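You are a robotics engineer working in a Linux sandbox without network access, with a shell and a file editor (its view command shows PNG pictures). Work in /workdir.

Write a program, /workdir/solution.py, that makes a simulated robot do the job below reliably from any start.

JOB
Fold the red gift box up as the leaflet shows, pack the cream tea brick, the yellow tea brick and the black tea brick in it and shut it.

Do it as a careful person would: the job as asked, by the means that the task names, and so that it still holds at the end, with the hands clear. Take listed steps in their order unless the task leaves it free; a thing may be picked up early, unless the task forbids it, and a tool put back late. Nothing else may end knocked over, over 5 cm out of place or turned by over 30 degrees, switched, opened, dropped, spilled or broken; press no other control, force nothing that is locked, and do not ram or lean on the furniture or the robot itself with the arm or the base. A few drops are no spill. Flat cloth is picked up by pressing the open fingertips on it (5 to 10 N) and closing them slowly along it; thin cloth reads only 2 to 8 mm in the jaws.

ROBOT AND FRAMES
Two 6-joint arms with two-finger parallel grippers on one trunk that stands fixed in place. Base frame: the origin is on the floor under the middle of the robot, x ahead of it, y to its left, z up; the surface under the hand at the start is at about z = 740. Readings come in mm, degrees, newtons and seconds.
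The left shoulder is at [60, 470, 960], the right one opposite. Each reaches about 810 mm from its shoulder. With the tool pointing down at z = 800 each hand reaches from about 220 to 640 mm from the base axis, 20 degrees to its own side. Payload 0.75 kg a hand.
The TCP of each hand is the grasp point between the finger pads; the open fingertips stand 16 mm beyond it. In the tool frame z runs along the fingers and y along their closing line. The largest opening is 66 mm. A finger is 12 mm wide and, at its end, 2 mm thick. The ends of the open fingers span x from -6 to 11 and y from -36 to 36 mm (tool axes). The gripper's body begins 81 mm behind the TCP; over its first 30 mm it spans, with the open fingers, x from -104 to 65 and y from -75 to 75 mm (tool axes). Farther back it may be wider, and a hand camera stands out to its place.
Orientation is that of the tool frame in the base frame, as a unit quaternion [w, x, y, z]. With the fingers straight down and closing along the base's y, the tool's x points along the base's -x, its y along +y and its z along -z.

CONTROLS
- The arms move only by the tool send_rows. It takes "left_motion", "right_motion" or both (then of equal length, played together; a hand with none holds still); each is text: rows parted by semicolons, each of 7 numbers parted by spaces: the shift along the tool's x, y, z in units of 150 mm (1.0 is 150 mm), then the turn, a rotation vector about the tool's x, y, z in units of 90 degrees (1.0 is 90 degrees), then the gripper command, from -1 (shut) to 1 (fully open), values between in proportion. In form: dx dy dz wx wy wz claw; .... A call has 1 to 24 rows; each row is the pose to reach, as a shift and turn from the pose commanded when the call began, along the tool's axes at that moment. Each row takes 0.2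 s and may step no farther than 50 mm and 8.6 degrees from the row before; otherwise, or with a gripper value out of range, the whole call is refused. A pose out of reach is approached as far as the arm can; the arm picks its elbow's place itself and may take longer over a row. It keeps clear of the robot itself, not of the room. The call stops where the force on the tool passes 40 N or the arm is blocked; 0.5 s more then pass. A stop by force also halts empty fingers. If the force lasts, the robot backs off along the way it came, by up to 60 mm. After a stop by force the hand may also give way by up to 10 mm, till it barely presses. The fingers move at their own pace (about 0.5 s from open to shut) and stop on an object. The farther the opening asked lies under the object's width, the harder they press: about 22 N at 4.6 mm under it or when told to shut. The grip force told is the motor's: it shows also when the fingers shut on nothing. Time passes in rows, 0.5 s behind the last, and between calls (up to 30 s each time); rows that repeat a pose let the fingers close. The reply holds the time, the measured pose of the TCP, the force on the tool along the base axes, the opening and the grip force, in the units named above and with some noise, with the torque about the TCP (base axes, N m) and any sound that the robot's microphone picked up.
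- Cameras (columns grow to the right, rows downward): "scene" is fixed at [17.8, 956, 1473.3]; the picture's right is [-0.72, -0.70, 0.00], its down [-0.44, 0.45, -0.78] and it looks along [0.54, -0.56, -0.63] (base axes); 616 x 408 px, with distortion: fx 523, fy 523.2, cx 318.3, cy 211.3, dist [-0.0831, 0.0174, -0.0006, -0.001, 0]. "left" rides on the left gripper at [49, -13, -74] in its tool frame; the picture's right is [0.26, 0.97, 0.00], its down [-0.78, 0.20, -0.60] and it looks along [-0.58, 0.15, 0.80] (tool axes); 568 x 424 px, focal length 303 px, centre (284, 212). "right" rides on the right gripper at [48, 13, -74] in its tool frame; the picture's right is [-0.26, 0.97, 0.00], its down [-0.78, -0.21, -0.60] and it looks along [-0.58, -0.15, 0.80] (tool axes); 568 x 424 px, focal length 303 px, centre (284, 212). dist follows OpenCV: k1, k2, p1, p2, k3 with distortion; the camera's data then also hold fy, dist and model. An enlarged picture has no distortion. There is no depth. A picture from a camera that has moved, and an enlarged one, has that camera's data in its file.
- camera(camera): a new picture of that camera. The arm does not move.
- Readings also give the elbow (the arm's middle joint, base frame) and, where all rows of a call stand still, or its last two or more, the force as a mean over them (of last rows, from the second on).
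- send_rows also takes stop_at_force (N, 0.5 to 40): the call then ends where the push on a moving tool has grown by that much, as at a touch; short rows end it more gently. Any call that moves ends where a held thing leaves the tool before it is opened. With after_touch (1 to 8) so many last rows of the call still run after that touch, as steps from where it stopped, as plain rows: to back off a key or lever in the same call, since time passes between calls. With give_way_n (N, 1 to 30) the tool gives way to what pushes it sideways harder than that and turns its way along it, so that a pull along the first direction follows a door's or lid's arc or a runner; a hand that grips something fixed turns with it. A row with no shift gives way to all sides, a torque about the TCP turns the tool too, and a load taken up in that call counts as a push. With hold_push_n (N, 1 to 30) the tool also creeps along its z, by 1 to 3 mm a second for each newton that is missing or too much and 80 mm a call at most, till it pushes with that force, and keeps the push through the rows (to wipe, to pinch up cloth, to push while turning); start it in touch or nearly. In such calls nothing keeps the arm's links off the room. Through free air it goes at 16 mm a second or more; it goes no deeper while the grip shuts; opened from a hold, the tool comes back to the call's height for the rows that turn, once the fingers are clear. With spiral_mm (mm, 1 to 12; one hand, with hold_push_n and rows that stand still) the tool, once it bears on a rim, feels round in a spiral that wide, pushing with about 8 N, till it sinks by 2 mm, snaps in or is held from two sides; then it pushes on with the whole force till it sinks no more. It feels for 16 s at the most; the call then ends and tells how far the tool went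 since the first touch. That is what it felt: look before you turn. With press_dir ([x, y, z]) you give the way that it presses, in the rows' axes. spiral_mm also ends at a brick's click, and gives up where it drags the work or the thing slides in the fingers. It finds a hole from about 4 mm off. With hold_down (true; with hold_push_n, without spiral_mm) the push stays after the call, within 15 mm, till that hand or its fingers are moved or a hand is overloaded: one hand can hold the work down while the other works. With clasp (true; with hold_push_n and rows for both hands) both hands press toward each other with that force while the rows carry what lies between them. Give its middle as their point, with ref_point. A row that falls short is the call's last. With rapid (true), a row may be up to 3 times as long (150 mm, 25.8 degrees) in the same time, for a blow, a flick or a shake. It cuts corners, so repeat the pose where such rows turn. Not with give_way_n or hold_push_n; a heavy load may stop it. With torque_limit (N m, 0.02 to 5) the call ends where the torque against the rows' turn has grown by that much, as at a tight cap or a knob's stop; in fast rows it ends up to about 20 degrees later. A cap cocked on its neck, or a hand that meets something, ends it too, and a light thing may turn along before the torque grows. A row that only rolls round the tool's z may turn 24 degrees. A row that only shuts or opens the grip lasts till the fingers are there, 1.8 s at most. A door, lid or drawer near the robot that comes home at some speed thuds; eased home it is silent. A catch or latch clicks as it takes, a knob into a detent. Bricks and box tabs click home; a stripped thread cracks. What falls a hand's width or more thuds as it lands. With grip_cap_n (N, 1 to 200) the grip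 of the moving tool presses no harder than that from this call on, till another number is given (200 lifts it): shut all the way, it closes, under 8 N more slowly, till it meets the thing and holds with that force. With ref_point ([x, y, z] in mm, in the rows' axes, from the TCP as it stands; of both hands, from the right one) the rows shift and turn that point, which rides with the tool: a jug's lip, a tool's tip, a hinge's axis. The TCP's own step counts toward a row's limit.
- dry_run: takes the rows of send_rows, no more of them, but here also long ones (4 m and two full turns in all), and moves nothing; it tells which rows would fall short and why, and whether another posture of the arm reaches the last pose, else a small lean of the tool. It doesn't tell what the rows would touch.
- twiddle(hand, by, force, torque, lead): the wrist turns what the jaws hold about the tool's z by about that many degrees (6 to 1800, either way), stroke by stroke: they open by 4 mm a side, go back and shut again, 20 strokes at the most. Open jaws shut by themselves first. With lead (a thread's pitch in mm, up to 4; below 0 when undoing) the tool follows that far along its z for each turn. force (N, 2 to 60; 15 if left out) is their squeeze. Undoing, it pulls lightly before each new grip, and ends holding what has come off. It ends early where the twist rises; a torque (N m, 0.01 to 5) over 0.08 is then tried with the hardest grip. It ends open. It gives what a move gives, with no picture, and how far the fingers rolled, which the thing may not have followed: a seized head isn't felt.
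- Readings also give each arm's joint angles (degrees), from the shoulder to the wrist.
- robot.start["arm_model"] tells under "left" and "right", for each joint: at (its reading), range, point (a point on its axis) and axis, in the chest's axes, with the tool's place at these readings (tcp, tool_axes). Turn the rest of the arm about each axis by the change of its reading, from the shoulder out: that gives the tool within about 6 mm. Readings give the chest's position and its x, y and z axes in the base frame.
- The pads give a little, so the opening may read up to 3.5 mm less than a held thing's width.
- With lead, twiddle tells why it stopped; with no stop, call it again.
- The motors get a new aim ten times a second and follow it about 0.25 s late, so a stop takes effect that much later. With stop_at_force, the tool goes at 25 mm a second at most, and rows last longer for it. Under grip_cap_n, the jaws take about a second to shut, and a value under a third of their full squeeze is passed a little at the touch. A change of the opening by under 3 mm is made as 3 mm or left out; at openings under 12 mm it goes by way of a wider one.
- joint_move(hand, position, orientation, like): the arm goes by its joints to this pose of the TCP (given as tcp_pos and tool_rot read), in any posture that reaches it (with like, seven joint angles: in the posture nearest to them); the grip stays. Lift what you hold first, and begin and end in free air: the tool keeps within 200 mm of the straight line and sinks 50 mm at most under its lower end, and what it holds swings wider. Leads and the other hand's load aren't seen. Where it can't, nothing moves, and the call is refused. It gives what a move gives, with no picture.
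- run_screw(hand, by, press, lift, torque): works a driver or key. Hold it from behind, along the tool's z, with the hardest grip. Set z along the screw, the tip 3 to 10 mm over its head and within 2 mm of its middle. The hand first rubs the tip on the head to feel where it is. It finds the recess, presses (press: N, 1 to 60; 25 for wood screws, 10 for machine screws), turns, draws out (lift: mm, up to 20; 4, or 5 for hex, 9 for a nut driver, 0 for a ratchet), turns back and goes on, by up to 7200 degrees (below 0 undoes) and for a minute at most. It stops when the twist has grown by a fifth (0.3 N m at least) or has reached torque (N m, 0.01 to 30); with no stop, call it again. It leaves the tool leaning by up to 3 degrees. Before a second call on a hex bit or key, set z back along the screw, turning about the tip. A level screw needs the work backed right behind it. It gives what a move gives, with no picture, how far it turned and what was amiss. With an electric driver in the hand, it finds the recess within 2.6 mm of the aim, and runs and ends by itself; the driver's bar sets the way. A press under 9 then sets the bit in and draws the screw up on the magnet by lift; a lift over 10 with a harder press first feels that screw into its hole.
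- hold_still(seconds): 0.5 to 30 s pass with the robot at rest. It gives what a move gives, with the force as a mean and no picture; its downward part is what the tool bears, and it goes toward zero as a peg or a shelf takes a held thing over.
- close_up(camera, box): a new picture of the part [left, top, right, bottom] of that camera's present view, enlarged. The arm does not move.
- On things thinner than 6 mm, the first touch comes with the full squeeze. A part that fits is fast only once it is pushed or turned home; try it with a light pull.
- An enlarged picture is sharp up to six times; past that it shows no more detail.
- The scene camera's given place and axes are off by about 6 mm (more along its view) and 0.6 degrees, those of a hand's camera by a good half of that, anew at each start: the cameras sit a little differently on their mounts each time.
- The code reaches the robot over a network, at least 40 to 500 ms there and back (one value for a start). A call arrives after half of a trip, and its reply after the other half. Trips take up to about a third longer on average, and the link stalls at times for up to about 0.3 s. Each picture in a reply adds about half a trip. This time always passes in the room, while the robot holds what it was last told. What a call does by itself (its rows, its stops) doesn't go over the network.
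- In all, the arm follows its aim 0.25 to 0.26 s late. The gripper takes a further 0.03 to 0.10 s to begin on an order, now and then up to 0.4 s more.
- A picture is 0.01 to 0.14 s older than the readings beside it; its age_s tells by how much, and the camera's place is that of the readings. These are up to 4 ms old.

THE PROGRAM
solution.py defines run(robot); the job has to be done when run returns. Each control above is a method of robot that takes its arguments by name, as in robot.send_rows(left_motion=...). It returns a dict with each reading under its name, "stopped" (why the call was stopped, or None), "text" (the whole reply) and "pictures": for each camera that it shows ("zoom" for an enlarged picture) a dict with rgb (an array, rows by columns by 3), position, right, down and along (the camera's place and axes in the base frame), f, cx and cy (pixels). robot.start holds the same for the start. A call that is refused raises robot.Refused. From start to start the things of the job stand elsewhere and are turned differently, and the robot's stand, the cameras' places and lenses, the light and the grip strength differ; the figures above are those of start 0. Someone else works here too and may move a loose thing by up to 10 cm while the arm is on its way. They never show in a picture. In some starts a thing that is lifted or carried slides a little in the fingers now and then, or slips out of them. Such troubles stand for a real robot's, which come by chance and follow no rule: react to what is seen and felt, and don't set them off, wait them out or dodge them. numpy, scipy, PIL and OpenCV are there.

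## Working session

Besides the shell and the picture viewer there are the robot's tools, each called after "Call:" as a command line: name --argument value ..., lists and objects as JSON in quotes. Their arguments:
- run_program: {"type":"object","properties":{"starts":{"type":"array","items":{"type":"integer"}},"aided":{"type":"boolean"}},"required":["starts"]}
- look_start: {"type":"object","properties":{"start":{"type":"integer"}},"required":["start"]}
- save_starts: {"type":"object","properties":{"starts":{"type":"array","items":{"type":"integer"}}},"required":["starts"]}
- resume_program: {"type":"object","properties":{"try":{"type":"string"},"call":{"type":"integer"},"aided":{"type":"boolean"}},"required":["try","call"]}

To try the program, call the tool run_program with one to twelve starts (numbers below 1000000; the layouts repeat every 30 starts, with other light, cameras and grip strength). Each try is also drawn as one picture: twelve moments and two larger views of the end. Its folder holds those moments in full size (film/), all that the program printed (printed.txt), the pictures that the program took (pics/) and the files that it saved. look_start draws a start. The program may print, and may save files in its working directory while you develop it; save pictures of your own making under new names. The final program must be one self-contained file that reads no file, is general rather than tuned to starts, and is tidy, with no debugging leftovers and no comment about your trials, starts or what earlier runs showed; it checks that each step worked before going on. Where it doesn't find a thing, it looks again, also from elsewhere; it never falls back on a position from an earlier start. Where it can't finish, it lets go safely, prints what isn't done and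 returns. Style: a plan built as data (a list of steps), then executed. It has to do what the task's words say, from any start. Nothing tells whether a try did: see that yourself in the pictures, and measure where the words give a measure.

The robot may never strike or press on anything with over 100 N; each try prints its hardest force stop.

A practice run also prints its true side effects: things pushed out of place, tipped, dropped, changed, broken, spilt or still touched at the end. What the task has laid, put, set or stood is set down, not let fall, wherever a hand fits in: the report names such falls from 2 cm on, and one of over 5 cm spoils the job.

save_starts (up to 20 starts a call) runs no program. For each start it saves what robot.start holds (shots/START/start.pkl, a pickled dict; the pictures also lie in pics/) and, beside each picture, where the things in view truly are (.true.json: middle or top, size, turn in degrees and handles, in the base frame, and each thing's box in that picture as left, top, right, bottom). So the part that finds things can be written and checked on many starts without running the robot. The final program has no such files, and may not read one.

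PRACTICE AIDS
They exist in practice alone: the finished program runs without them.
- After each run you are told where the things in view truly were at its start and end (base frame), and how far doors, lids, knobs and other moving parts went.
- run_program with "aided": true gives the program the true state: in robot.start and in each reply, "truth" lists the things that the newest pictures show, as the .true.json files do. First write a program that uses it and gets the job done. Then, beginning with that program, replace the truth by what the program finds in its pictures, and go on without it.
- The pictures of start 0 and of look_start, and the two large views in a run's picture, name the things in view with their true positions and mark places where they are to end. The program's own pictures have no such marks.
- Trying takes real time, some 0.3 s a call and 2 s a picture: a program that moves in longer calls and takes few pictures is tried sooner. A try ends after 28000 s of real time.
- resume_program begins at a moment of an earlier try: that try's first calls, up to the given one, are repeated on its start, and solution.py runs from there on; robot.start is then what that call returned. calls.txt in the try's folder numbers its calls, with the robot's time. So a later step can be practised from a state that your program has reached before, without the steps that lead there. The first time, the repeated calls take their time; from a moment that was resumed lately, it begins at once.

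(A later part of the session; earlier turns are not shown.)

```bash
cd /workdir && cp snap/115/solution.py solution.py && cat src/i_moves.py
```

```text
# ---------------------------------------------------------------- handling the box

HALF_TURN = about(TIP, UP, 180)
HAND_CORNERS = np.vstack(HAND_BLOCKS)
# The table and the robot's stand; and the table's far side, with a carton to the right and the leaflet to the left.
KEEP_OUT = np.array([[(-900, -900, 0), (900, 900, TABLE)], [(-900, -900, 0), (180, 900, TABLE + 95)]])
FAR_SIDE = np.array([[(622, -900, 0), (900, -35, TABLE + 150)], [(610, 140, 0), (900, 900, TABLE + 265)],
                     [(565, 260, 0), (900, 900, TABLE + 265)]])
TRUNK = np.array([[(-900, -900, 0), (175, 900, TABLE + 195)]])      # the robot keeps the hand's rail and camera out of it
HUB = np.array([372.0, 5.0, 0.0])               # the blank's middle goes here to be turned, short of the table's far side
NEAREST = 280.0                                 # a hand that reaches down to the table keeps this far from the robot

# Where closed fingertips press the box down; the hand leans toward a heading and is rolled about its axis.
Hold = namedtuple("Hold", "spot toward lean roll force")


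def leaning(toward, lean, roll=0.0):
    """Axes of a hand that leans toward a heading; with no roll its fingers close along that heading."""
    return rot(heading(toward + 90), lean) @ axes(-UP, heading(toward + roll))


def tip_at(R, point, opening=0.0):
    """The pose with the fingertip on the tool's +y side at a point."""
    return pose(R, point - R @ (TIP + opening / 2 * V))


def straddle(toward, lean, point, opening, push=NO_PUSH):
    """A leaning hand with its lower fingertip at a point."""
    return Way(tip_at(leaning(toward, lean), point, opening), opening, np.array(push, float))


def on_panel(name, angles, point):
    """Where a point of the flat blank comes to lie, kept off the table, and the way that its panel folds there."""
    T = panel_poses(angles)[name]
    return np.maximum(apply(T, point), [-np.inf, -np.inf, 1.5]), T[:3, 2]


def moved(way, by):
    return way._replace(pose=shift(by) @ way.pose)


def backed(way, by):
    return Way(way.pose @ shift(-by * UP), way.opening)


def space(T, free=0.0):
    """How far the hand's body keeps from the table, the robot itself and the far side, which is free up to some x."""
    corners, far_side = apply(T, HAND_CORNERS)[:, None], np.maximum(FAR_SIDE, (free, -900, 0))
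    return min(np.maximum(boxes[:, 0] - points, points - boxes[:, 1]).max(2).min()
               for points, boxes in ((corners, KEEP_OUT), (corners[:16], TRUNK), (corners, far_side)))


def easiest_first(options):
    """The second parts of pairs whose first part is their effort."""
    return [option for _, option in sorted(options, key=lambda pair: pair[0])]


def handy(rig, hand, ways):
    """These ways of the box frame or the same with the tool half turned, whichever suits the joints and the room."""
    arm = rig.arms[hand]

    def ease(option):
        poses = [rig.belief.box @ way.pose for way in option]
        rolls = [arm.chain.inverse(T)[0][5] for T in poses]
        return min(20, *map(arm.room, poses), *map(space, poses)) - np.abs(rolls).max() / 20 - 50 * (np.ptp(rolls) > 270)

    return max((ways, [way._replace(pose=way.pose @ HALF_TURN) for way in ways]), key=ease)


def within_reach(arm, T, room):
    """A pose, leaning toward the shoulder as far as the joints need to have this much room."""
    for _ in range(10):
        if arm.room(T) > room:
            break
        T = about(apply(T, TIP), np.cross(UP, arm.chain.shoulder - T[:3, 3]), 2) @ T
    return T


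def raised(rig, hand, T, least=100):
    """A pose lifted clear of the box."""
    level = rig.belief.table + max(np.vstack(outlines(rig.belief.angles))[:, 2].max() + 55, least)
    return within_reach(rig.arms[hand], shift(max(level - apply(T, TIP)[2], 0) * UP) @ T, 3)


def rise(rig, hand, least=100):
    arm = rig.arms[hand]
    T = raised(rig, hand, arm.goal, least)
    if T[2, 3] > arm.goal[2, 3] + 2:
        rig.go(hand, [Way(T)], speed=25)


def travel(rig, hand, way):
    """Up, over the box and down to a way of the base frame."""
    rise(rig, hand)
    rig.swing(hand, raised(rig, hand, way.pose), way.opening)
    rig.go(hand, [Way(way.pose)], speed=18)


def can_travel(rig, hand, ways):
    return rig.allows(hand, [ways[0]._replace(pose=raised(rig, hand, ways[0].pose))] + ways)


def approach(rig, hand, way):
    """Goes to a way of the box frame that is just short of the work, and looks."""
    travel(rig, hand, placed(rig.belief.box, [way])[0])
    look(rig, hand)


def withdraw(rig, hand, by=40):
    """Backs off along the fingers."""
    arm = rig.arms[hand]
    arm.pressing = 0.0
    rig.go(hand, [Way(within_reach(arm, arm.goal @ shift(-by * UP), -1))], speed=16)


def hold(rig, hand, how):
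    """Presses the box to the table; the force reading, friction and all, is kept well under the robot's limit."""
    arm, way = rig.arms[hand], Way(tip_at(leaning(how.toward, how.lean, how.roll), how.spot), 0)
    approach(rig, hand, moved(way, 14 * UP))
    rig.work(hand, [way._replace(push=-share * how.force * UP) for share in (0.35, 0.7)])
    arm.pressing = float(np.clip(0.7 * how.force + 0.8 * (30 - arm.force), 10, how.force))


def short_of(rig, hand, way):
    """From where the fingertips are to where a way of the box frame wants them."""
    return apply(way.pose, TIP) - apply(inv(rig.belief.box), rig.arms[hand].tip)


def slide_in(rig, hand, start, end, above=1.6):
    """Feels for the table with a fingertip, then slides that just above it, where it cannot dig in; returns its level.

    The joints' friction lifts or lowers the tip as it sets out, which is made good over the first few mm.
    """
    rig.work(hand, [start._replace(push=-3 * UP)])
    level, more = np.clip(-short_of(rig, hand, start)[2], -2.5, 2.5), 0.0
    start, run = moved(Way(start.pose), (level + above) * UP), (end.pose - start.pose)[:3, 3]
    for stage in ([0, 3], [6.5], [np.inf]):
        ways = [moved(start, limited(run, mm)) for mm in stage]
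        rig.work(hand, [moved(way, more * UP) for way in ways], speed=6)
        more = np.clip(more + 0.7 * short_of(rig, hand, ways[-1])[2], -2.4, 1.8)
    return level


def pinch(rig, hand, way, widths, cap=NO_CAP):
    """Shuts the fingers at a way of the box frame and checks what they hold."""
    rig.work(hand, [way._replace(opening=0)] * 2, cap=cap)
    check_grip(rig, hand, widths)


def check_grip(rig, hand, widths):
    if not widths[0] < rig.arms[hand].width < widths[1]:
        raise Trouble(f"the {hand} hand does not hold what it should (opening {rig.arms[hand].width:.0f} mm)")


def release(rig, hand, opening):
    rig.go(hand, [Way(rig.arms[hand].goal, opening)] * 2, cap=NO_CAP)
    withdraw(rig, hand)


def follow(rig, hand, ways, chunk=3, within=3.0, tries=2, extra=NO_PUSH):
    """Follows ways of the box frame against a load: what the fingertips lag behind is added to the push."""
    arm, ways = rig.arms[hand], placed(rig.belief.box, ways)
    for first in range(0, len(ways), chunk):
        part = ways[first:first + chunk]
        for _ in range(tries):
            pushed = [way._replace(push=limited(way.push + extra, 22)) for way in part]
            rig.go(hand, pushed)
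            lag = apply(part[-1].pose, TIP) - arm.tip
            extra = pushed[-1].push - part[-1].push + 0.7 * arm.stiffness() @ lag
            if np.linalg.norm(lag) < within:
                break
            part = part[-1:]
    return extra


WALL_WIDTHS, EAR_WIDTHS, EAR_OPENING = (0.6, 9), (36, 40), 40.4


def edge_grip(angles, name, v):
    """Fingers over the top edge of a raised side or ear."""
    s = np.sign(PANELS[name].pivot[0])
    return panel_poses(angles)[name] @ tip_at(axes(-s * U, UP), np.array([s * 127.2, v, MID]))


def pinch_edge(rig, hand, grip):
    approach(rig, hand, Way(shift(34 * UP) @ grip, 26))
    rig.work(hand, [Way(grip)])
    pinch(rig, hand, Way(grip), WALL_WIDTHS)


def ear_grip(side, lean):
    """Fingertips on the table at both edges of a flat back ear."""
    return tip_at(leaning(90, lean, 90), np.array([SIGN[side] * 124.2, 78, 5 * abs(np.sin(np.radians(lean)))]))


def tipped(grip, tilt, out):
    """A grip on an ear, with the hand leaning outward about its outer fingertip and shifted outward."""
    tip = apply(grip, TIP)
    s = np.sign(tip[0])
    return shift(s * out * U) @ about(tip + s * EAR_OPENING / 2 * U, s * V, tilt) @ grip


def pinch_ear(rig, hand, grip):
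    """The outer fingertip nudges the ear's edge, which puts the inner one over the slit beside the ear; that is then tipped in.

    Returns the height at which the table was felt.
    """
    def way(tilt, out, up=0.0, push=0.0):
        return Way(shift(up * UP) @ tipped(grip, tilt, out), None, -push * UP)

    asked = EAR_OPENING
    approach(rig, hand, way(7, 11, 20)._replace(opening=asked + 8))
    for _ in range(4):
        rig.work(hand, [way(7, 11, 8)._replace(opening=asked + more) for more in (8, 8, 0, 0)], cap=NO_CAP)
        miss = EAR_OPENING - rig.arms[hand].width
        if abs(miss) < 0.45:
            break
        asked += 0.6 * miss
    level = slide_in(rig, hand, way(7, 11), way(7, -2), 0.8)
    rig.work(hand, [way(tilt, tilt / 3 - 4.5, level + tilt / 10, 4 * (tilt < 1)) for tilt in (5.5, 4, 3, 2, 1, 0, -0.5)])
    pinch(rig, hand, way(0, -4.5, level, 3), EAR_WIDTHS, cap=18)
    rig.belief.nudge_box(-short_of(rig, hand, Way(grip))[0] * U)
    return level


def on_hub(yaw, level):
    """The blank on the hub, or so far beyond it that a hand still gets at the nearer back ear."""
    box = flat(*HUB[:2], yaw, level) @ shift(-MIDDLE)
    return shift(max(NEAREST + 8 - min((box @ ear_grip(side, 0))[0, 3] for side in HANDS), 0) * U) @ box


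def box_path(start, goal):
    """Poses in small steps from start to goal; a large turn is made on the hub."""
    turn = wrap(yaw_of(goal) - yaw_of(start))
    turns = np.linspace(0, turn, int(abs(turn) / 4) + 2) if abs(turn) > 20 else []
    path = [start]
    for station in [on_hub(yaw_of(start) + part, goal[2, 3]) for part in turns] + [goal]:
        count = pieces(path[-1], station, 12, 4)
        path += [blend(path[-1], station, s) for s in np.arange(1, count + 1) / count]
    return path


def handles(angles):
    """Grips to move the box by, the upright ones first: a side's wall once it stands, else its flat back ear."""
    for lean in (0, 12, -12, 22, -22) if angles["back"] < 15 else (0, -12, -22):
        for side in HANDS:
            stands = angles[side + " side"] > 60
            wall = edge_grip(angles, side + " side", 0)
            grip = about(apply(wall, TIP), -U, lean) @ wall if stands else ear_grip(side, lean)
            if stands or angles[side + " side"] < 20:
                yield from ((stands, T) for T in (grip, grip @ HALF_TURN))


def range_of(arm, path, grip, stands):
    """Through how many poses of the box's path an arm can keep this grip."""
    roll, first = None, path[0] @ tipped(grip, 7, 11)
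    if not stands and (arm.room(shift(20 * UP) @ first) < 2 or space(first) < 5):
        return 0
    for k, box in enumerate(path):
        T = box @ grip
        was, roll = roll, arm.chain.inverse(T)[0][5]
        if arm.room(T) < 4 or T[0, 3] < NEAREST - 20 * stands or space(T) < 15 or was is not None and abs(roll - was) > 90:
            return k
    return len(path)


def is_at(box, place, mm=15, degrees=5):
    away = np.linalg.norm(apply(box, MIDDLE)[:2] - apply(place, MIDDLE)[:2])
    return away < mm and abs(wrap(yaw_of(box) - yaw_of(place))) < degrees


def bring(rig, place):
    """Slides and turns the box to a place, in as many pulls as the arms' reach calls for."""
    belief = rig.belief
    for _ in range(8):
        if is_at(belief.box, place):
            return
        path = box_path(belief.box, shift(belief.table * UP) @ place)
        options = [(range_of(arm, path, grip, stands), hand, stands, grip)
                   for stands, grip in handles(belief.angles) for hand, arm in rig.arms.items()]
        count, hand, stands, grip = max(options, key=lambda option: option[0], default=(0, None, None, None))
        to_hub = (on_hub(yaw_of(belief.box), belief.table) - belief.box)[:3, 3]
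        if count < min(4 if np.linalg.norm(to_hub) < 30 else 12, len(path)):
            draw_near(rig, apply(belief.box, MID * UP), limited(to_hub, 130))
        else:
            stow(rig, OTHER[hand])
            (pinch_edge if stands else pinch_ear)(rig, hand, grip)
            path, lift = [belief.box] + path[1:count], shift((3 if stands else 7) * UP)
            rig.go(hand, [Way(lift @ box @ grip) for box in path] + [Way(shift(UP) @ path[-1] @ grip)], speed=16)
            belief.set_box(path[-1], 3, 2)
            release(rig, hand, rig.arms[hand].width + (16 if stands else 4))
            rise(rig, hand)
        survey(rig)
    raise Trouble("the box does not come to its place")


def drags(arm, point, by):
    """Ways for closed fingertips to press on a point and drag it along, the easiest first."""
    options = []
    for veer, lean, roll in product(range(0, 360, 30), range(4, 61, 7), range(0, 360, 45)):
        T = tip_at(leaning(bearing(arm.chain.shoulder - point) + veer, lean, roll), point)
        poses = [shift(step) @ T for step in (20 * UP, 0 * UP, by)]
        room, clear = min(map(arm.room, poses)), min(space(T, point[0] + 25) for T in poses)
        if room > 0 and clear > 5:
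            ways = [Way(shift(12 * UP) @ T, 0), Way(T, 0, -4 * UP), Way(T, 0, -15 * UP),
                    Way(shift(by) @ T, 0, -15 * UP + 6 * unit(by))]
            options.append((lean / 20 + abs(arm.chain.inverse(T)[0][5]) / 180 - min(room, 6) - min(clear, 40) / 8, ways))
    return easiest_first(options)


def draw_near(rig, point, by):
    """Drags a thing that no grip reaches by a point of its top, whose height is felt first."""
    for hand in sorted(HANDS, key=lambda name: np.linalg.norm(point - rig.arms[name].chain.shoulder)):
        stow(rig, OTHER[hand])
        rise(rig, hand)
        for ways in drags(rig.arms[hand], point, by)[:40]:
            if can_travel(rig, hand, ways):
                travel(rig, hand, ways[0])
                rig.go(hand, ways[1:2], speed=5)
                level = np.clip(rig.arms[hand].tip[2] - point[2], -2, 10)
                rig.go(hand, [moved(way, level * UP) for way in ways[2:]])
                withdraw(rig, hand)
                return rise(rig, hand)
    raise Trouble(f"no hand reaches {np.round(point)}")
```

```bash
cd /workdir && cat src/b_box.py; cat mk.sh; cat src/n_dbg.py; cat lg.sh
```

```text
# ---------------------------------------------------------------- the box
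# Box frame: origin on the table under the floor's middle, U to the right side, V to the lid.

CARD = 3.0
MID = CARD / 2


class Panel:
    """A flat piece of the blank; it turns upward about its crease, which is its outline's last edge."""

    def __init__(self, parent, outline, creases=()):
        self.parent = parent
        self.outline = np.array(outline, float)
        a, b = self.outline[-1], self.outline[0]
        self.pivot = np.r_[(a + b) / 2, MID]
        along = unit(np.r_[b - a, 0])
        out = np.cross(UP, along)
        self.out = out * np.sign(out[:2] @ (self.outline.mean(0) - a))
        self.axis = np.cross(self.out, UP)
        self.length = float(((self.outline - a) @ self.out[:2]).max())
        self.creases = set(creases) | {len(outline) - 1}

    def edges(self):
        """Each edge's start, its run, its outward normal and whether it is a crease."""
        ring = np.c_[self.outline, np.zeros(len(self.outline))]
        runs = np.roll(ring, -1, 0) - ring
        sense = np.sign(np.cross(ring, runs)[:, 2].sum())
        return [(a, run, sense * unit(np.cross(run, UP)), k in self.creases) for k, (a, run) in enumerate(zip(ring, runs))]


def both_halves(half):
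    return half + [(-x, y) for x, y in reversed(half)]


def make_panels():
    panels = {
        "floor": Panel(None, both_halves([(101.5, -61.5), (101.5, 61.5)]), (0, 1, 2)),
        "front": Panel("floor", both_halves([(102.2, -61.5), (102.2, -106.5)]), (1,)),
        "top": Panel("front", both_halves([(98.6, -106.5), (98.5, -113.3)]), (1,)),
        "inner": Panel("top", both_halves([(98.5, -113.3), (95.7, -156.8), (73, -156.8), (71.3, -159.8),
                                           (40.2, -159.8), (38.5, -156.8)])),
        "back": Panel("floor", both_halves([(101, 61.5), (101, 106.5)]), (1,)),
        "lid": Panel("back", both_halves([(97.3, 106.5), (97.3, 219.5)]), (0, 1, 2)),
        "flap": Panel("lid", both_halves([(91.6, 219.5), (80.5, 255.7)])),
    }
    for name, s in (("right", 1), ("left", -1)):
        def mirrored(points):
            return [(s * x, y) for x, y in points]
        panels[name + " side"] = Panel(
            "floor", mirrored([(101.5, -58.2), (146, -58.2), (146, 58.2), (101.5, 58.2)]), (0, 2))
        panels[name + " front ear"] = Panel(
            name + " side", mirrored([(104.6, -58.2), (104.6, -117.1), (134.4, -117.1), (144.2, -97.2), (144.2, -58.2)]))
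        panels[name + " back ear"] = Panel(
            name + " side", mirrored([(104.6, 58.2), (104.6, 110), (134.4, 110), (144.2, 90.2), (144.2, 58.2)]))
        panels[name + " wing"] = Panel(
            "lid", mirrored([(97.3, 112.6), (102.7, 112.8), (112.4, 119), (121.8, 131), (133.6, 152.3),
                             (133.6, 197.5), (97.3, 212.8)]))
    return panels


PANELS = make_panels()
FOLDS = [name for name in PANELS if name != "floor"]
MIDDLE = np.array([0.0, 48.0, 0.0])             # of the whole blank


def panel_poses(angles):
    """For each panel, the motion from its place in the flat blank to its place at these fold angles."""
    poses = {}
    for name, panel in PANELS.items():
        poses[name] = np.eye(4) if panel.parent is None else \
            poses[panel.parent] @ about(panel.pivot, panel.axis, angles.get(name, 0.0))
    return poses


def outlines(angles):
    """The corners of each panel at these fold angles."""
    poses = panel_poses(angles)
    return [apply(poses[name], np.c_[panel.outline, np.full(len(panel.outline), MID)]) for name, panel in PANELS.items()]


def bent(angles, fold):
    """Whether a panel has left the table."""
    return abs(angles[fold]) > 2 or angles.get(PANELS[fold].parent, 0) > 15


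def springs_back_to(angle):
    """Where a crease comes to rest after it was bent this far."""
    return max(0.575 * (angle - 14), 0.0)
#!/bin/bash
# mk.sh 'args of debug()'
cd /workdir; cat src/[a-n]_*.py > solution.py; printf '\ndef run(robot):\n    debug(robot,%s)\n' "$1" >> solution.py; python3 -c "import ast;ast.parse(open('solution.py').read())"
import pickle,os,sys,time,traceback
from PIL import Image
np.set_printoptions(precision=1,suppress=True,linewidth=200)
TN={'front':'front wall','top':'wall top','inner':'inner wall','back':'back wall','flap':'lid flap','left wing':'left lid wing','right wing':'right lid wing'}
_log=open('log.txt','a',buffering=1) if os.path.basename(os.getcwd())!='workdir' else sys.stdout
def log(*a): _log.write(' '.join(map(str,a))+'\n')
_print=print
def print(*a): _print(*a); log('!!',*a)
def short(f): return ''.join(w[0] for w in f.split()) if ' ' in f else f
class Spy:
    """counts calls, remembers the truth, traces each call"""
    def __init__(s,robot,n=0): s.r=robot; s.n=n; s.start=robot.start; s.Refused=robot.Refused; s.truth={}; s.bricks=[]; s.clock=0; s.keep(robot.start); s.rig=None; s.old={}; s.tr=open('trace.txt','a',buffering=1)
    def keep(s,r):
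        for t in r.get('truth') or []:
            if t['name']!='tea brick': s.truth[t['name']]=t
        s.bricks=[t for t in r.get('truth') or [] if t['name']=='tea brick']
        if 'clock' in r: s.clock=r['clock']
    def __getattr__(s,name):
        def call(**k):
            s.n+=1
            r=getattr(s.r,name)(**k); s.keep(r); s.last=r
            extra=[l for l in r['text'].splitlines() if not l.startswith(('clock','left_','right_','chest','left joints','right joints')) and 'times; it' not in l and 'every row' not in l and 'stops so far' not in l]
            f=sys._getframe(1); st=[]
            while f and len(st)<9: st.append(f.f_code.co_name); f=f.f_back
            st=[x for x in st if x not in('play','go','work','run','attempt','carry_out','debug','<module>','take','g','<listcomp>') and not x.startswith('_')][:3]
            if extra and name not in('camera','close_up'): log('   [%d]'%s.n,'<'.join(st),extra)
            line='%d %.0fs %s'%(s.n,s.clock,'<'.join(st))
            if name in('send_rows','joint_move') and s.rig:
                B=inv(s.rig.belief.box)
                for h in HANDS:
                    if h+'_motion' in k or k.get('hand')==h:
                        a=s.rig.arms[h]; T=s.rig.belief.tool(h,a.chain.inverse(from_reading(r[h+'_tcp_pos'],r[h+'_tool_rot']))[0])
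                        line+=' %s%s lag%s w%.1f F%s'%(h[0],apply(B@T,TIP).round(),((apply(a.goal,TIP)-apply(T,TIP))@B[:3,:3].T).round(),r[h+'_gripper_width'],np.r_[B[:3,:3]@r[h+'_wrist_force'],r[h+'_finger_force']].round())
            if s.truth.get('red gift box'):
                b=s.truth['red gift box']; now=dict(s.angles(),x=b['centre'][0],y=b['centre'][1],z=b['centre'][2],yaw=b['yaw'],tilt=b['tilt'])
                ch={f:a for f,a in now.items() if abs(a-s.old.get(f,0))>.9}; s.old.update(ch)
                line+=' | '+' '.join('%s=%.0f'%(short(f),a) for f,a in ch.items())
            s.tr.write(re.sub(r'\s+',' ',line.replace('.]',']').replace('. ',' ').replace('[ ','[').replace('-0 ','0 '))+'\n')
            return r
        return call
    def angles(s):
        return {f:s.truth['red gift box '+TN.get(f,f)]['now'] for f in FOLDS if 'red gift box '+TN.get(f,f) in s.truth}
def compare(rig):
    r=rig.robot; be=rig.belief; b=r.truth.get('red gift box'); B=be.box
    if not b: return 'box %s %.0f '%(B[:2,3],yaw_of(B))+' '.join('%s=%.0f'%(short(f),a) for f,a in be.angles.items() if abs(a)>2)
    an=r.angles(); last=getattr(r,'shown',{}); r.__dict__['shown']=dict(an); last=last if isinstance(last,dict) else {}
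    return 'box %s %.0f err %s %.1f '%(B[:2,3].round(),yaw_of(B),B[:3,3]+[0,0,1]-b['centre'],wrap(yaw_of(B)-b['yaw']))+' '.join('%s=%.0f(%.0f)'%(short(f),a,be.angles[f]) for f,a in an.items() if abs(a-be.angles[f])>2.5 or abs(a-last.get(f,0))>1.5)
def save(rig,k):
    pickle.dump((rig.robot.n,k,{k:v for k,v in rig.__dict__.items() if k not in('belief','arms','robot')},{k:v for k,v in rig.belief.__dict__.items() if k!='chains'},{h:{k:v for k,v in a.__dict__.items() if k not in('chain','belief')} for h,a in rig.arms.items()},{h:a.chain.__dict__ for h,a in rig.arms.items()}),open(f'ck_{rig.robot.n}.pkl','wb'))
def load(robot,path):
    n,k,rd,bd,ad,cd=pickle.load(open(path,'rb'))
    rig=Rig.__new__(Rig); rig.__dict__.update(rd); rig.robot=robot and Spy(robot,n)
    ch={}
    for h in HANDS: ch[h]=Chain.__new__(Chain); ch[h].__dict__.update(cd[h])
    rig.belief=Belief.__new__(Belief); rig.belief.__dict__.update(bd); rig.belief.chains=ch; rig.arms={}
    if not hasattr(rig.belief,'free'):
        rig.belief.free=list(FOLDS)
        if k>17: rig.belief.lock({"top": 89, "inner": 91, "left front ear": 89.5, "right front ear": 89.5}); rig.belief.expect({"front":89.5},1)
    for h in HANDS:
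        a=Arm.__new__(Arm); a.__dict__.update(ad[h]); a.chain=ch[h]; a.belief=rig.belief; rig.arms[h]=a
    return rig,k
def snap(rig,tag,at=(0,0,20),size=170):
    """scene close-up round a point of the box frame"""
    v=View('scene',SCENE[0]); P=apply(inv(v.read),apply(rig.belief.box,at)); u=v.project(P); w=size*v.f[0]/P[2]
    w=max(w,52); box=[int(max(u[0]-w,0)),int(max(u[1]-w*.66,0)),int(min(u[0]+w,v.width)),int(min(u[1]+w*.66,v.height))]
    im=np.ascontiguousarray(rig.robot.close_up(camera='scene',box=box)['pictures']['zoom']['rgb'])
    im=np.uint8(255*np.clip(im/np.percentile(im,99),0,1)**.7)
    cv2.putText(im,'%d %s'%(rig.robot.n,tag),(4,18),0,.6,(255,255,0),2); Image.fromarray(im).save('snap_%04d.jpg'%rig.robot.n)
SCENE=[None]
def overlay(be,view,name,tag=''):
    C=inv(be.box)@be.camera(view)[0]; im=np.uint8(255*np.clip(view.rgb/np.percentile(view.rgb,99),0,1)**.7)
    im[view.hidden]=im[view.hidden]//2+np.uint8([0,0,60])
    m=match_rim(view,C,be.angles,3); tg=m.target[m.found]
    for ring in outlines(be.angles):
        X=apply(inv(C),ring)
        if X[:,2].min()>10: cv2.polylines(im,[np.int32(view.project(X)*16)],True,(0,255,255),1,cv2.LINE_AA,4)
    for t in tg: im[int(np.clip(t[1]+.5,0,view.height-1)),int(np.clip(t[0]+.5,0,view.width-1))]=(255,255,0)
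    cv2.putText(im,'%s %s'%(name,tag),(4,18),0,.6,(255,255,0),2); Image.fromarray(im).save('ov_%s.jpg'%name)
_see=Belief.see_box; RIG=[None]
def see_box(be,views,reaches):
    rig=RIG[0]; n=rig.robot.n; st=be.state; tips={h:apply(inv(be.box),a.tip) for h,a in rig.arms.items()}
    who=[sys._getframe(k).f_code.co_name for k in (1,2)]; who=who[who[0]=='fit_box']
    met,tried=_see(be,views,reaches)
    rig.robot.tr.write('   %s %s %d/%d %s\n'%(who,''.join(v.name[0] for v in views),met,tried,'%s d%.3f'%(apply(inv(be.box),rig.arms[views[0].name].tip)-tips[views[0].name],discord(be,views[0])) if who=='look' else ''))
    if who!='seek_box' and len(views)==1:
        for v in views: overlay(be,v,'%04d%s'%(n,v.name[0]),'%s %d/%d%s'%(who,met,tried,' d%.3f'%discord(be,v) if who=='look' else ''))
    if not os.path.exists('see_%04d.pkl'%n) and len(views)==1: pickle.dump((st,reaches,[(v.name,v.rgb,v.read,v.f,v.centre,v.dist,np.packbits(v.hidden)) for v in views],rig.robot.angles(),rig.robot.truth.get('red gift box'),{h:c.__dict__ for h,c in be.chains.items()}),open('see_%04d.pkl'%n,'wb'))
    return met,tried
_read=read_box
def read_box_(be,views,folds):
    rig=RIG[0]; n=rig.robot.n; t0=time.time()
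    pickle.dump((be.state,(list(folds),be.surveyed),[(v.name,v.rgb,v.read,v.f,v.centre,v.dist,np.packbits(v.hidden)) for v in views],rig.robot.angles(),rig.robot.truth.get('red gift box'),{h:c.__dict__ for h,c in be.chains.items()}),open('sur_%04d.pkl'%n,'wb'))
    ok=_read(be,views,folds)
    for k,v in enumerate(views): overlay(be,v,'%04d%d%s'%(n,k,v.name[0]),'survey')
    rig.robot.tr.write('   read %s %.1fs misfits %s\n'%(ok,time.time()-t0,misfits(be,views,be.angles))); return ok
_spot=spot_bricks
def spot_bricks_(view,camera,plane,radius):
    f=_spot(view,camera,plane,radius); r=RIG[0].robot; out=[]
    for c,T in f.items():
        t=min(r.bricks,key=lambda b:np.linalg.norm(b['centre'][:2]-T[:2,3]),default=None)
        out.append('%s %s'%(c,T[:2,3].round())+(' err %s %.0f'%(T[:2,3]-t['centre'][:2],wrap(2*(yaw_of(T)-t['yaw']))/2) if t else ''))
    r.tr.write('   spot '+'; '.join(out)+'\n'); return f
POSES=[]; STEP=[0]; _aim=Arm.aim_for
def aim_for_(arm,q,push):
    rig=RIG[0]
    if rig and rig.arms[arm.hand] is arm: POSES.append((STEP[0],rig.robot.n+1,arm.hand,np.float32(q+arm.belief.joint_error(arm.hand,q)),arm.opening))
    return _aim(arm,q,push)
Arm.aim_for=aim_for_
def debug(robot,ck=None,stop=99,tries=None,after=None):
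    global TRIES,spot_bricks,read_box
    Belief.see_box=see_box; spot_bricks=spot_bricks_; read_box=read_box_
    if tries: TRIES=tries
    if ck:
        import glob
        def dirof(c): return '/workdir/runs/'+c[0].replace('.','_start')
        def miss(c):
            r,_=load(None,'%s/ck_%d.pkl'%(dirof(c),c[1])); s=robot.start
            if 'right_tcp_pos' in s: return sum(np.linalg.norm(a.chain.forward(a.q)[0][:3,3]-s[h+'_tcp_pos']) for h,a in r.arms.items())
            return sum(np.linalg.norm((a.chain.forward(a.q)[0]@camera_mount(h))[:3,3]-s['pictures'][h]['position']) for h,a in r.arms.items() if h in s['pictures'])
        if isinstance(ck,list): log([round(miss(c),1) for c in ck]); ck=min(ck,key=miss)
        d=dirof(ck); rig,k=load(robot,'%s/ck_%d.pkl'%(d,ck[1])); SCENE[0]=pickle.load(open(d+'/scene.pkl','rb'))
    else: rig,k=Rig(Spy(robot)),0; SCENE[0]=robot.start['pictures']['scene']
    pickle.dump(SCENE[0],open('scene.pkl','wb')); RIG[0]=rig.robot.rig=rig; t0=time.time()
    try:
        for k in range(k,min(stop,len(PLAN))):
            rig.robot.tr.write('== %d %s\n'%(k,PLAN[k].what))
            STEP[0]=k; ok=carry_out(rig,PLAN[k]); save(rig,k+1); pickle.dump((POSES,{h:a.chain.__dict__ for h,a in rig.arms.items()}),open('poses.pkl','wb'))
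            log('%d %s%s [%d %.0fs/%.0fs] %s'%(k,PLAN[k].what,'' if ok else ' FAILED',rig.robot.n,rig.robot.clock,time.time()-t0,compare(rig)))
            if not ok: break
        if after: after(rig)
    except Exception: log(traceback.format_exc()[-900:])
def tips(rig,hand,tag=''):
    a=rig.arms[hand]; T=inv(rig.belief.box)@a.tool
    log('      %s w%.1f'%(tag,a.width),*sorted((apply(T,TIP+k*a.width/2*V) for k in(1,-1)),key=lambda p:abs(p[0])))
#!/bin/bash
# lg.sh run [from step]: short logs of all starts of a run
for d in /workdir/runs/$1_start*; do echo "== ${d##*_start}"; awk -v f=${2:-0} '/^[0-9]+ /{if($1>=f||/FAILED/)print;next}{print}' $d/log.txt | grep -v "left the tool" | sed -E 's/ box \[[^]]*\] -?[0-9]+ err \[[^]]*\] -?[0-9.]+//; s/ the / /g; s/\/[0-9]+s\]/]/' | cut -c1-150; done
```

```bash
cd /workdir && ./lg.sh 116 5; ./lg.sh 117; awk '/== 7 /,/== 9 /' runs/116_start88/trace.txt | cut -c1-220
```

```text
== 41
   [58] allows<can_travel<carrying_plan ['right hand would fall short: row 11, 12, 13, 14, 15 (row 11: joint 6 at its end (1 is at shoulder); short by
5 start left side [268 417s] ls=11(11)
6 start right side [296 462s] rs=11(11)
7 fold left side up [335 522s] ls=83(83) lfe=-26(-26) lbe=-26(-26)
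8 fold right side up [374 580s] rs=83(83) rfe=-26(-26) rbe=-26(-26)
9 turn left front ear in [407 647s] lfe=75(76)
10 turn left back ear in [439 709s] lbe=75(76)
11 square left back ear [468 772s] lbe=96(97)
12 turn right front ear in [501 839s] rfe=75(75)
13 turn right back ear in [533 902s] rbe=75(76)
14 square right back ear [563 960s] rbe=93(93)
15 start front wall [620 1059s] front=7(6)
16 bend inner wall [650 1112s] top=53(53)
   [690] send<seat_tabs<lock_front ['heard: click, click']
17 lock front wall [709 1209s] front=89(89) top=89(89) inner=90(91) rs=90(91) rfe=90(89) ls=91(92) lfe=90(90)
== 84
5 start left side [290 401s] ls=10(11)
6 start right side [318 443s] rs=10(10)
7 fold left side up [356 497s] ls=81(81) lfe=-17(-17) lbe=-17(-17)
8 fold right side up [394 550s] rs=78(79) rfe=-8(-8) rbe=-8(-8)
9 turn left front ear in [426 606s] lfe=74(73)
10 turn left back ear in [457 659s] lbe=73(74)
11 square left back ear [486 712s] lbe=92(93)
12 turn right front ear in [518 769s] rfe=73(72)
13 turn right back ear in [549 823s] rbe=74(75)
14 square right back ear [579 882s] rs=79(80) rbe=101(102)
15 start front wall [658 1005s] front=7(6)
16 bend inner wall [688 1053s] top=50(52)
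   [714] send<follow<roll_over ['stopped in row 2 (right hand): force on tool passed its limit at 46 N (the readings are from after stop); commanded p
!! lock front wall: stopped in row 2 (right hand): force on tool passed its limit at 46 N (the readings are from after stop); commanded pose is now me
   [805] send<seat_tabs<lock_front ['heard: click, click']
17 lock front wall [823 1277s] front=89(89) top=87(89) inner=92(91) rs=89(89) rfe=90(90) ls=89(89) lfe=90(90)
== 88
   [15] allows<face<calibrate ["left hand would fall short: row 5, 6 (row 5: arm would meet robot's body; short by 6.0 mm and 5.0 degrees; another pos
   [85] allows<can_travel<carrying_plan ['right hand would fall short: row 8, 9, 10, 11, 12, 13 (row 8: joint 6 at its end (1 is at shoulder); short b
   [86] allows<can_travel<carrying_plan ['right hand would fall short: row 7, 8, 9, 10, 11, 12, 13 (row 7: joint 6 at its end (1 is at shoulder); shor
   [93] allows<can_travel<carrying_plan ['right hand would fall short: row 13, 14, 15 (row 13: joint 6 at its end (1 is at shoulder); short by 2.0 mm 
   [94] allows<can_travel<carrying_plan ['right hand would fall short: row 13, 14, 15 (row 13: joint 6 at its end (1 is at shoulder); short by 2.0 mm 
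5 start left side [259 399s] ls=10(11)
6 start right side [287 443s] rs=10(10)
7 fold left side up [325 501s] ls=82(82) lfe=-20(-20) lbe=-20(-20)
8 fold right side up [362 555s] rs=77(77) rfe=-7(-7) rbe=-7(-7)
9 turn left front ear in [395 622s] lfe=75(75)
10 turn left back ear in [427 683s] lbe=75(76)
11 square left back ear [456 747s] lbe=102(103)
12 turn right front ear in [488 806s] rfe=75(74)
13 turn right back ear in [519 862s] rbe=73(74)
14 square right back ear [549 919s] rbe=93(94)
15 start front wall [628 1045s] front=7(6)
16 bend inner wall [658 1096s] top=50(51)
   [686] send<follow<roll_over ['stopped in row 2 (right hand): force on tool passed its limit at 40 N (the readings are from after stop); commanded p
!! lock front wall: stopped in row 2 (right hand): force on tool passed its limit at 40 N (the readings are from after stop); commanded pose is now me
   [772] send<seat_tabs<lock_front ['heard: click, click']
17 lock front wall [791 1320s] front=89(89) top=85(89) inner=94(91) rs=89(89) rfe=90(89) ls=89(90) lfe=90(90)
== 88
18 start lid [847 1415s] front=89(91) top=85(89) inner=94(91) lid=6(6) rs=90(91) rfe=90(89) rbe=92(94) ls=89(89) lfe=90(90) lbe=101(102)
19 fold left wing up [882 1468s] top=85(89) inner=94(91) lw=88(87)
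20 fold right wing up [918 1524s] top=85(89) inner=94(91) rw=91(90)
== 7 fold the left side up
288 449s send<swing<travel l[-140 -1 99] lag[0 1 1] w59.4 F[-1 3 4 0] | 
289 450s send<travel<approach l[-140 -1 46] lag[0 1 0] w59.4 F[-4 -4 5 0] | 
290 450s take_of_box<look<approach | 
   look l 138/152 [1.4 0.3 0.5] d0.018
291 452s send<slide_in<sweep l[-142 -2 24] lag[2 2 0] w59.2 F[-5 -8 12 0] | 
292 453s send<slide_in<sweep l[-138 -1 25] lag[1 1 -0] w59.4 F[-4 -6 5 0] | 
293 453s send<slide_in<sweep l[-135 -1 24] lag[1 1 1] w59.4 F[-5 -6 5 0] | 
294 455s send<slide_in<sweep l[-119 -1 25] lag[2 1 1] w59.6 F[-5 -6 5 1] | 
295 458s send<swing<travel r[16 -2 98] lag[-1 2 2] w0.0 F[11 -8 2 25] | x=357 y=1
296 459s send<travel<approach r[15 -1 15] lag[0 1 0] w0.0 F[-3 3 4 25] | 
297 459s take_of_box<look<approach | 
   look r 13/36 [-0.8 -0.   0.8] d0.006
298 461s send<hold<sweep r[17 -3 -1] lag[-2 3 2] w0.0 F[2 2 21 25] | z=741
299 463s send<follow<sweep l[-115 -1 35] lag[1 1 3] w55.0 F[-2 0 -10 1] r[17 -3 -1] lag[-2 3 2] w0.0 F[11 -7 24 25] | ls=28
300 464s send<follow<sweep l[-114 -1 36] lag[0 1 1] w55.2 F[-3 -1 -11 2] r[17 -3 -1] lag[-2 3 2] w0.0 F[12 -6 24 25] | ls=30
301 466s send<follow<sweep l[-103 -1 44] lag[1 1 1] w35.0 F[-4 -1 -10 2] r[17 -3 -1] lag[-2 3 2] w0.0 F[10 -4 23 25] | ls=63
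302 467s send<follow<sweep l[-82 2 45] lag[-1 -2 -3] w24.6 F[-10 -7 5 1] r[17 -3 -1] lag[-2 3 2] w0.0 F[11 -5 23 25] | ls=104 y=2
303 468s send<follow<sweep l[-81 2 45] lag[-2 -2 -3] w24.6 F[-6 -4 5 1] r[17 -3 -1] lag[-2 3 2] w0.0 F[12 -5 25 25] | ls=105
304 470s send<follow<sweep l[-66 -1 30] lag[3 1 -1] w24.6 F[-15 -11 13 1] r[17 -2 -1] lag[-2 2 2] w0.0 F[5 -1 25 25] | ls=139 lfe=-7 lbe=-7
305 470s send<follow<sweep l[-65 -1 29] lag[1 1 0] w24.6 F[-14 -8 12 1] r[17 -2 -1] lag[-2 2 2] w0.0 F[10 -3 24 26] | ls=142 lfe=-16 lbe=-16
306 471s send<follow<sweep l[-64 -1 27] lag[3 1 -2] w24.9 F[-22 -12 18 2] r[17 -2 -1] lag[-2 2 2] w0.0 F[14 -5 23 24] | ls=146 lfe=-25 lbe=-24
307 472s send<follow<sweep l[-63 -1 26] lag[1 1 -0] w24.9 F[-19 -11 17 2] r[17 -2 -1] lag[-2 2 2] w0.0 F[16 -8 25 25] | ls=150 lfe=-38 lbe=-38
308 476s send<sweep l[-120 0 89] lag[0 0 1] w24.2 F[7 7 -7 0] r[17 -2 -1] lag[-2 2 2] w0.0 F[11 -5 26 25] | ls=82 lfe=-20 lbe=-20 x=358
309 478s send<withdraw<part r[35 0 57] lag[1 0 0] w0.0 F[-11 9 -5 25] | x=357 y=0 z=742
310 479s send<rise<part l[-120 -1 98] lag[0 0 2] w24.2 F[1 -1 -6 0] | 
311 480s send<rise<part r[36 0 99] lag[-1 0 1] w0.0 F[2 -2 -6 26] | 
312 483s send<swing<stow r[421 -18 253] lag[1 -1 -0] w66.0 F[-3 10 2 0] | 
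313 483s allows<face<tour | 
314 486s send<swing<face l[-178 -43 246] lag[0 0 1] w66.0 F[0 2 -7 0] | 
315 486s take_of_box<tour<survey | 
316 486s allows<face<tour | 
317 488s send<swing<face l[-185 -72 285] lag[1 0 2] w66.0 F[8 7 3 0] | 
318 488s take_of_box<tour<survey | 
319 492s send<swing<stow l[-418 -20 252] lag[0 0 1] w66.0 F[2 10 0 0] | 
320 492s allows<face<tour | 
321 496s send<swing<face r[-5 -36 249] lag[-1 0 3] w66.0 F[22 -11 -10 0] | 
322 496s take_of_box<tour<survey | 
323 496s allows<face<tour | 
324 501s send<swing<face r[185 -70 285] lag[0 -1 1] w66.0 F[-10 7 6 0] | 
325 501s take_of_box<tour<survey | 
   refind llrr 965/1018 
   read_box llrr 964/1021 
   read True 1.8s misfits []
== 8 fold the right side up
326 506s send<swing<travel r[140 -1 99] lag[0 1 1] w60.1 F[-2 3 4 0] | 
327 507s send<travel<approach r[141 -1 44] lag[-1 1 2] w60.1 F[5 -8 5 0] | 
328 507s take_of_box<look<approach | 
   look r 135/163 [ 0.9  2.6 -0.2] d0.013
329 509s send<slide_in<sweep r[141 -3 20] lag[-1 3 4] w60.1 F[5 -7 5 0] | 
330 510s send<slide_in<sweep r[139 -2 20] lag[-2 2 3] w60.1 F[5 -7 5 0] | 
331 511s send<slide_in<sweep r[135 -1 23] lag[-2 1 2] w60.1 F[3 0 -5 0] | 
332 512s send<slide_in<sweep r[121 -2 22] lag[-1 2 2] w60.1 F[6 -7 6 0] | 
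333 516s send<swing<travel l[-15 -2 100] lag[0 2 0] w0.0 F[-10 -8 3 23] | 
334 517s send<travel<approach l[-16 -2 14] lag[1 2 1] w0.0 F[-2 -1 4 24] | 
335 517s take_of_box<look<approach | 
   look l 28/53 [ 0.8 -0.5  0.1] d0.019
336 519s send<hold<sweep l[-16 -2 3] lag[1 2 -2] w0.0 F[-12 -7 23 24] | y=-2 z=741
337 521s send<follow<sweep l[-16 -2 3] lag[1 2 -2] w0.0 F[-8 -5 24 23] r[115 -2 33] lag[-2 2 5] w54.8 F[ 5 -3 -10 2] | rs=29 x=358 y=-3
338 522s send<follow<sweep l[-16 -2 3] lag[1 2 -2] w0.0 F[-8 -3 22 23] r[115 -1 35] lag[-1 1 3] w54.8 F[ 4 -5 -10 2] | rs=32
339 524s send<follow<sweep l[-15 -2 3] lag[0 2 -2] w0.0 F[-15 -10 23 24] r[102 0 45] lag[0 0 -0] w35.4 F[4 -2 -9 2] | rs=68
340 525s send<follow<sweep l[-15 -2 3] lag[0 2 -2] w0.0 F[-14 -7 21 24] r[82 0 45] lag[0 0 -3] w23.8 F[10 -8 5 1] | rs=102
341 526s send<follow<sweep l[-15 -2 3] lag[0 2 -2] w0.0 F[-12 -5 22 24] r[83 1 44] lag[0 -1 -2] w23.8 F[10 -8 5 0] | 
342 528s send<follow<sweep l[-15 -1 2] lag[0 1 -1] w0.0 F[-11 -5 21 24] r[65 0 30] lag[-1 0 -1] w23.5 F[11 -7 9 0] | rs=136 rfe=-2 rbe=-2
343 528s send<follow<sweep l[-15 -1 2] lag[0 1 -1] w0.0 F[-10 -6 22 23] r[62 0 28] lag[-1 0 -2] w23.8 F[14 -10 15 0] | rs=141 rfe=-12 rbe=-12
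344 529s send<follow<sweep l[-15 -1 2] lag[0 1 -1] w0.0 F[-15 -8 22 24] r[61 0 26] lag[0 0 -1] w23.5 F[14 -9 13 0] | rs=144 rfe=-20 rbe=-20
345 533s send<sweep l[-15 -1 3] lag[0 1 -2] w0.0 F[-6 -1 24 23] r[120 0 88] lag[0 0 1] w23.5 F[-7 8 -6 0] | rs=77 rfe=-7 rbe=-7
346 535s send<withdraw<part l[-36 0 54] lag[1 0 3] w0.0 F[10 8 -6 24] | x=357 y=-1 z=742
347 536s send<rise<part r[122 0 99] lag[-2 0 2] w23.5 F[0 -3 -7 0] | 
348 537s send<rise<part l[-37 0 97] lag[1 0 3] w0.0 F[0 -1 -7 24] | 
349 540s send<swing<stow r[416 -16 250] lag[1 -2 3] w65.6 F[-1 -1 -8 0] | 
350 540s allows<face<tour | 
351 543s send<swing<face l[ 6 -37 251] lag[1 1 0] w65.8 F[-19 -10 -7 0] | 
352 543s take_of_box<tour<survey | 
353 543s allows<face<tour | 
354 547s send<swing<face l[-185 -73 285] lag[1 1 1] w65.8 F[8 6 4 0] | 
355 547s take_of_box<tour<survey | 
356 550s send<swing<stow l[-425 -23 252] lag[1 1 1] w65.8 F[2 11 1 0] | 
357 550s allows<face<tour | 
358 553s send<swing<face r[180 -43 245] lag[-2 0 2] w65.6 F[10 -7 -6 0] | 
359 553s take_of_box<tour<survey | 
360 553s allows<face<tour | 
361 555s send<swing<face r[184 -72 285] lag[0 1 1] w65.6 F[-8 6 5 0] | 
362 555s take_of_box<tour<survey | 
   refind llrr 896/955 
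   read_box llrr 895/955 
   read True 1.9s misfits []
== 9 turn the left front ear in
```

```bash
cd /workdir && grep -h -E "fold +(the )?(left|right) (side|wing) up" runs/{09,10,11}*_start*/log.txt | grep -E "^[0-9]+ " | sed -E 's/ box \[[^]]*\] -?[0-9]+ err \[[^]]*\] -?[0-9.]+//; s/\[[^]]*\]//' | sort | cut -c1-120 | awk '{print}' | head -150
```

```text
19 fold the left wing up  lw=90(90)
19 fold the left wing up  lw=93(93)
19 fold the left wing up  top=85(89) inner=94(91) lw=88(87)
19 fold the left wing up  top=86(89) lw=90(90)
19 fold the left wing up  top=86(89) lw=90(90)
20 fold the right wing up  rw=90(90)
20 fold the right wing up  rw=94(93)
20 fold the right wing up  top=85(89) inner=94(91) rw=91(90)
20 fold the right wing up  top=86(89) rw=90(90)
20 fold the right wing up  top=86(89) rw=90(90)
7 fold the left side up  ls=81(81) lfe=-17(-17) lbe=-17(-17)
7 fold the left side up  ls=81(81) lfe=-18(-19) lbe=-18(-19)
7 fold the left side up  ls=82(82) lfe=-20(-20) lbe=-20(-20)
7 fold the left side up  ls=82(82) lfe=-21(-21) lbe=-21(-21)
7 fold the left side up  ls=82(83) lfe=-23(-23) lbe=-23(-24)
7 fold the left side up  ls=83(83) lfe=-26(-26) lbe=-26(-26)
7 fold the left side up  ls=83(83) lfe=-26(-26) lbe=-26(-26)
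8 fold the right side up  rs=77(77) rfe=-7(-7) rbe=-7(-7)
8 fold the right side up  rs=78(79) rfe=-8(-8) rbe=-8(-8)
8 fold the right side up  rs=80(80) rfe=-14(-14) rbe=-14(-13)
8 fold the right side up  rs=81(81) rfe=-16(-16) rbe=-16(-16)
8 fold the right side up  rs=82(82) rfe=-23(-23) rbe=-23(-23)
8 fold the right side up  rs=83(83) rfe=-26(-26) rbe=-26(-26)
8 fold the right side up  rs=83(83) rfe=-28(-28) rbe=-28(-28)
```

```bash
cd /workdir && awk '/== 19 /,/== 21 /' runs/117_start88/trace.txt | grep -E "sweep|look|==" | cut -c1-200; cat runs/115_start88/printed.txt | head -30; grep -n "def survey" -A32 src/h_look.py
```

```text
== 19 fold the left wing up
850 1422s take_of_box<look<approach | 
   look r 105/139 [ 0.3 -1.1  0.3] d0.011
851 1424s send<slide_in<sweep r[-130 177 21] lag[3 -2 3] w59.8 F[-8 6 9 0] | 
852 1425s send<slide_in<sweep r[-126 176 21] lag[1 -2 2] w59.8 F[-6 6 5 0] | 
853 1426s send<slide_in<sweep r[-124 176 21] lag[3 -1 3] w59.6 F[-6 5 1 0] | 
854 1427s send<slide_in<sweep r[-109 176 24] lag[1 -1 1] w59.8 F[-6 7 4 0] | 
857 1432s take_of_box<look<approach | 
   look l 37/40 [-2.8  1.6  0.8] d0.007
858 1434s send<hold<sweep l[22 168 2] lag[-2 -3 -1] w0.0 F[5 3 25 26] | rw=1 lw=8 y=3 z=751 tilt=4
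859 1436s send<follow<sweep l[22 168 2] lag[-2 -3 -1] w0.0 F[1 0 27 26] r[-105 175 30] lag[3 0 3] w55.0 F[-8 4 -9 3] | lw=26
860 1437s send<follow<sweep l[22 168 2] lag[-2 -3 -1] w0.0 F[8 5 26 26] r[-103 175 34] lag[1 0 -1] w55.0 F[-5 2 -11 2] | lw=33
861 1438s send<follow<sweep l[22 168 2] lag[-2 -3 -1] w0.0 F[10 6 25 25] r[-94 175 38] lag[-1 -1 -1] w35.0 F[-5 2 -7 2] | lw=67
862 1440s send<follow<sweep l[22 168 2] lag[-2 -3 -1] w0.0 F[8 3 24 25] r[-81 174 33] lag[0 0 1] w24.2 F[-11 9 5 1] | lw=99 y=2
863 1442s send<follow<sweep l[22 168 2] lag[-2 -3 -1] w0.0 F[10 5 25 25] r[-66 175 24] lag[0 0 -0] w23.8 F[-8 6 8 0] | lw=136
864 1443s send<follow<sweep l[22 168 2] lag[-2 -3 -1] w0.0 F[3 1 25 25] r[-60 175 11] lag[-1 -1 -0] w23.3 F[-6 3 8 0] | lw=169
865 1447s send<sweep l[22 168 2] lag[-2 -3 -1] w0.0 F[1 2 27 25] r[-110 174 81] lag[0 0 1] w24.0 F[8 -8 -7 0] | lw=88
== 20 fold the right wing up
885 1476s take_of_box<look<approach | 
   look l 124/150 [-1.   0.   0.4] d0.019
886 1477s send<slide_in<sweep l[130 177 23] lag[-2 -2 1] w59.6 F[6 8 10 0] | 
887 1478s send<slide_in<sweep l[126 174 25] lag[-1 0 -0] w60.1 F[4 5 4 0] | 
888 1479s send<slide_in<sweep l[123 175 25] lag[-2 -1 -0] w60.1 F[5 5 5 0] | 
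889 1480s send<slide_in<sweep l[111 176 24] lag[-2 -1 1] w60.1 F[6 6 5 0] | 
892 1485s take_of_box<look<approach | 
   look r 35/39 [ 1.  -1.   0.7] d0.003
893 1486s send<hold<sweep r[-23 168 -1] lag[3 -3 2] w0.0 F[-5 2 22 26] | rw=7 x=503 y=2 z=751 tilt=4
894 1488s send<follow<sweep l[106 174 30] lag[-4 1 3] w55.2 F[ 6 2 -10 2] r[-23 168 -1] lag[3 -3 2] w0.0 F[-10 6 26 26] | rw=26
895 1489s send<follow<sweep l[104 174 32] lag[-2 1 1] w55.2 F[6 0 -8 2] r[-23 168 -1] lag[3 -3 2] w0.0 F[-8 2 26 26] | rw=31
896 1491s send<follow<sweep l[94 175 38] lag[1 0 -1] w34.5 F[4 -2 -9 2] r[-23 168 -1] lag[3 -3 2] w0.0 F[-7 2 26 26] | rw=72
897 1492s send<follow<sweep l[79 176 37] lag[1 -1 -3] w24.0 F[10 6 5 1] r[-23 168 -1] lag[3 -3 2] w0.0 F[-7 2 27 26] | rw=108
898 1493s send<follow<sweep l[78 176 36] lag[2 -1 -1] w24.0 F[10 6 6 0] r[-23 168 -1] lag[3 -3 2] w0.0 F[-9 2 27 26] | rw=109
899 1495s send<follow<sweep l[65 175 24] lag[0 0 1] w23.5 F[8 6 7 0] r[-23 168 -1] lag[3 -3 2] w0.0 F[-6 0 29 26] | rw=146
900 1496s send<follow<sweep l[61 175 12] lag[0 0 -1] w23.3 F[10 8 14 0] r[-23 168 -1] lag[3 -3 2] w0.0 F[-10 5 26 25] | rw=172
901 1501s send<sweep l[111 176 81] lag[0 -1 1] w23.8 F[-7 -8 -7 0] r[-23 168 -1] lag[3 -3 2] w0.0 F[-5 2 26 26] | rw=91
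lock the front wall: stopped in row 2 (right hand): the force on the tool passed its limit at 45 N (the readings are from after the stop); the commanded pose is now the measured one
lock the front wall: stopped in row 2 (right hand): the force on the tool passed its limit at 40 N (the readings are from after the stop); the commanded pose is now the measured one
lock the front wall: stopped in row 2 (right hand): the force on the tool passed its limit at 40 N (the readings are from after the stop); the commanded pose is now the measured one
lock the front wall: stopped in row 2 (right hand): the force on the tool passed its limit at 40 N (the readings are from after the stop); the commanded pose is now the measured one
lock the front wall: stopped in row 2 (right hand): the force on the tool passed its limit at 40 N (the readings are from after the stop); the commanded pose is now the measured one
fold the left wing up: the check shows it not done
fold the left wing up: the check shows it not done
fold the left wing up: the check shows it not done
fold the left wing up: the check shows it not done
The box is folded, packed and shut.
244:def survey(rig, folds=()):
245-    """Both hands step back and look at the box; these folds are sought over their whole range."""
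246-    if not read_box(rig.belief, tour(rig, folds), folds):
247-        find_box(rig)
248-        if not read_box(rig.belief, tour(rig, folds), folds):
249-            raise Trouble("the box does not look as it should")
250-
251-
252-def spot(rig, plane, radius):
253-    """Notes where the right hand's camera sees bricks on a plane; returns their colours."""
254-    view = take(rig, "right")
255-    found = spot_bricks(view, rig.belief.camera(view)[0], plane, radius)
256-    rig.bricks.update(found)
257-    return set(found)
258-
259-
260-def look_over(rig, middle, far=320):
261-    stow(rig, "left")
262-    face(rig, "right", middle, far, 18)
263-    return spot(rig, shift(middle), 0.7 * far)
264-
265-
266-def find_brick(rig, colour):
267-    """Where a brick lies; if that is not known, the right hand looks over the table from place to place."""
268-    for far, (x, y) in product((320, 240), SEARCH_SPOTS):
269-        try:
270-            if colour in rig.bricks or colour in look_over(rig, np.array([x, y, rig.belief.table]), far):
271-                return rig.bricks[colour]
272-        except Trouble as trouble:
273-            print(f"looking for the {colour} brick: {trouble}")
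274-    raise Trouble(f"the {colour} brick is nowhere in sight")
```

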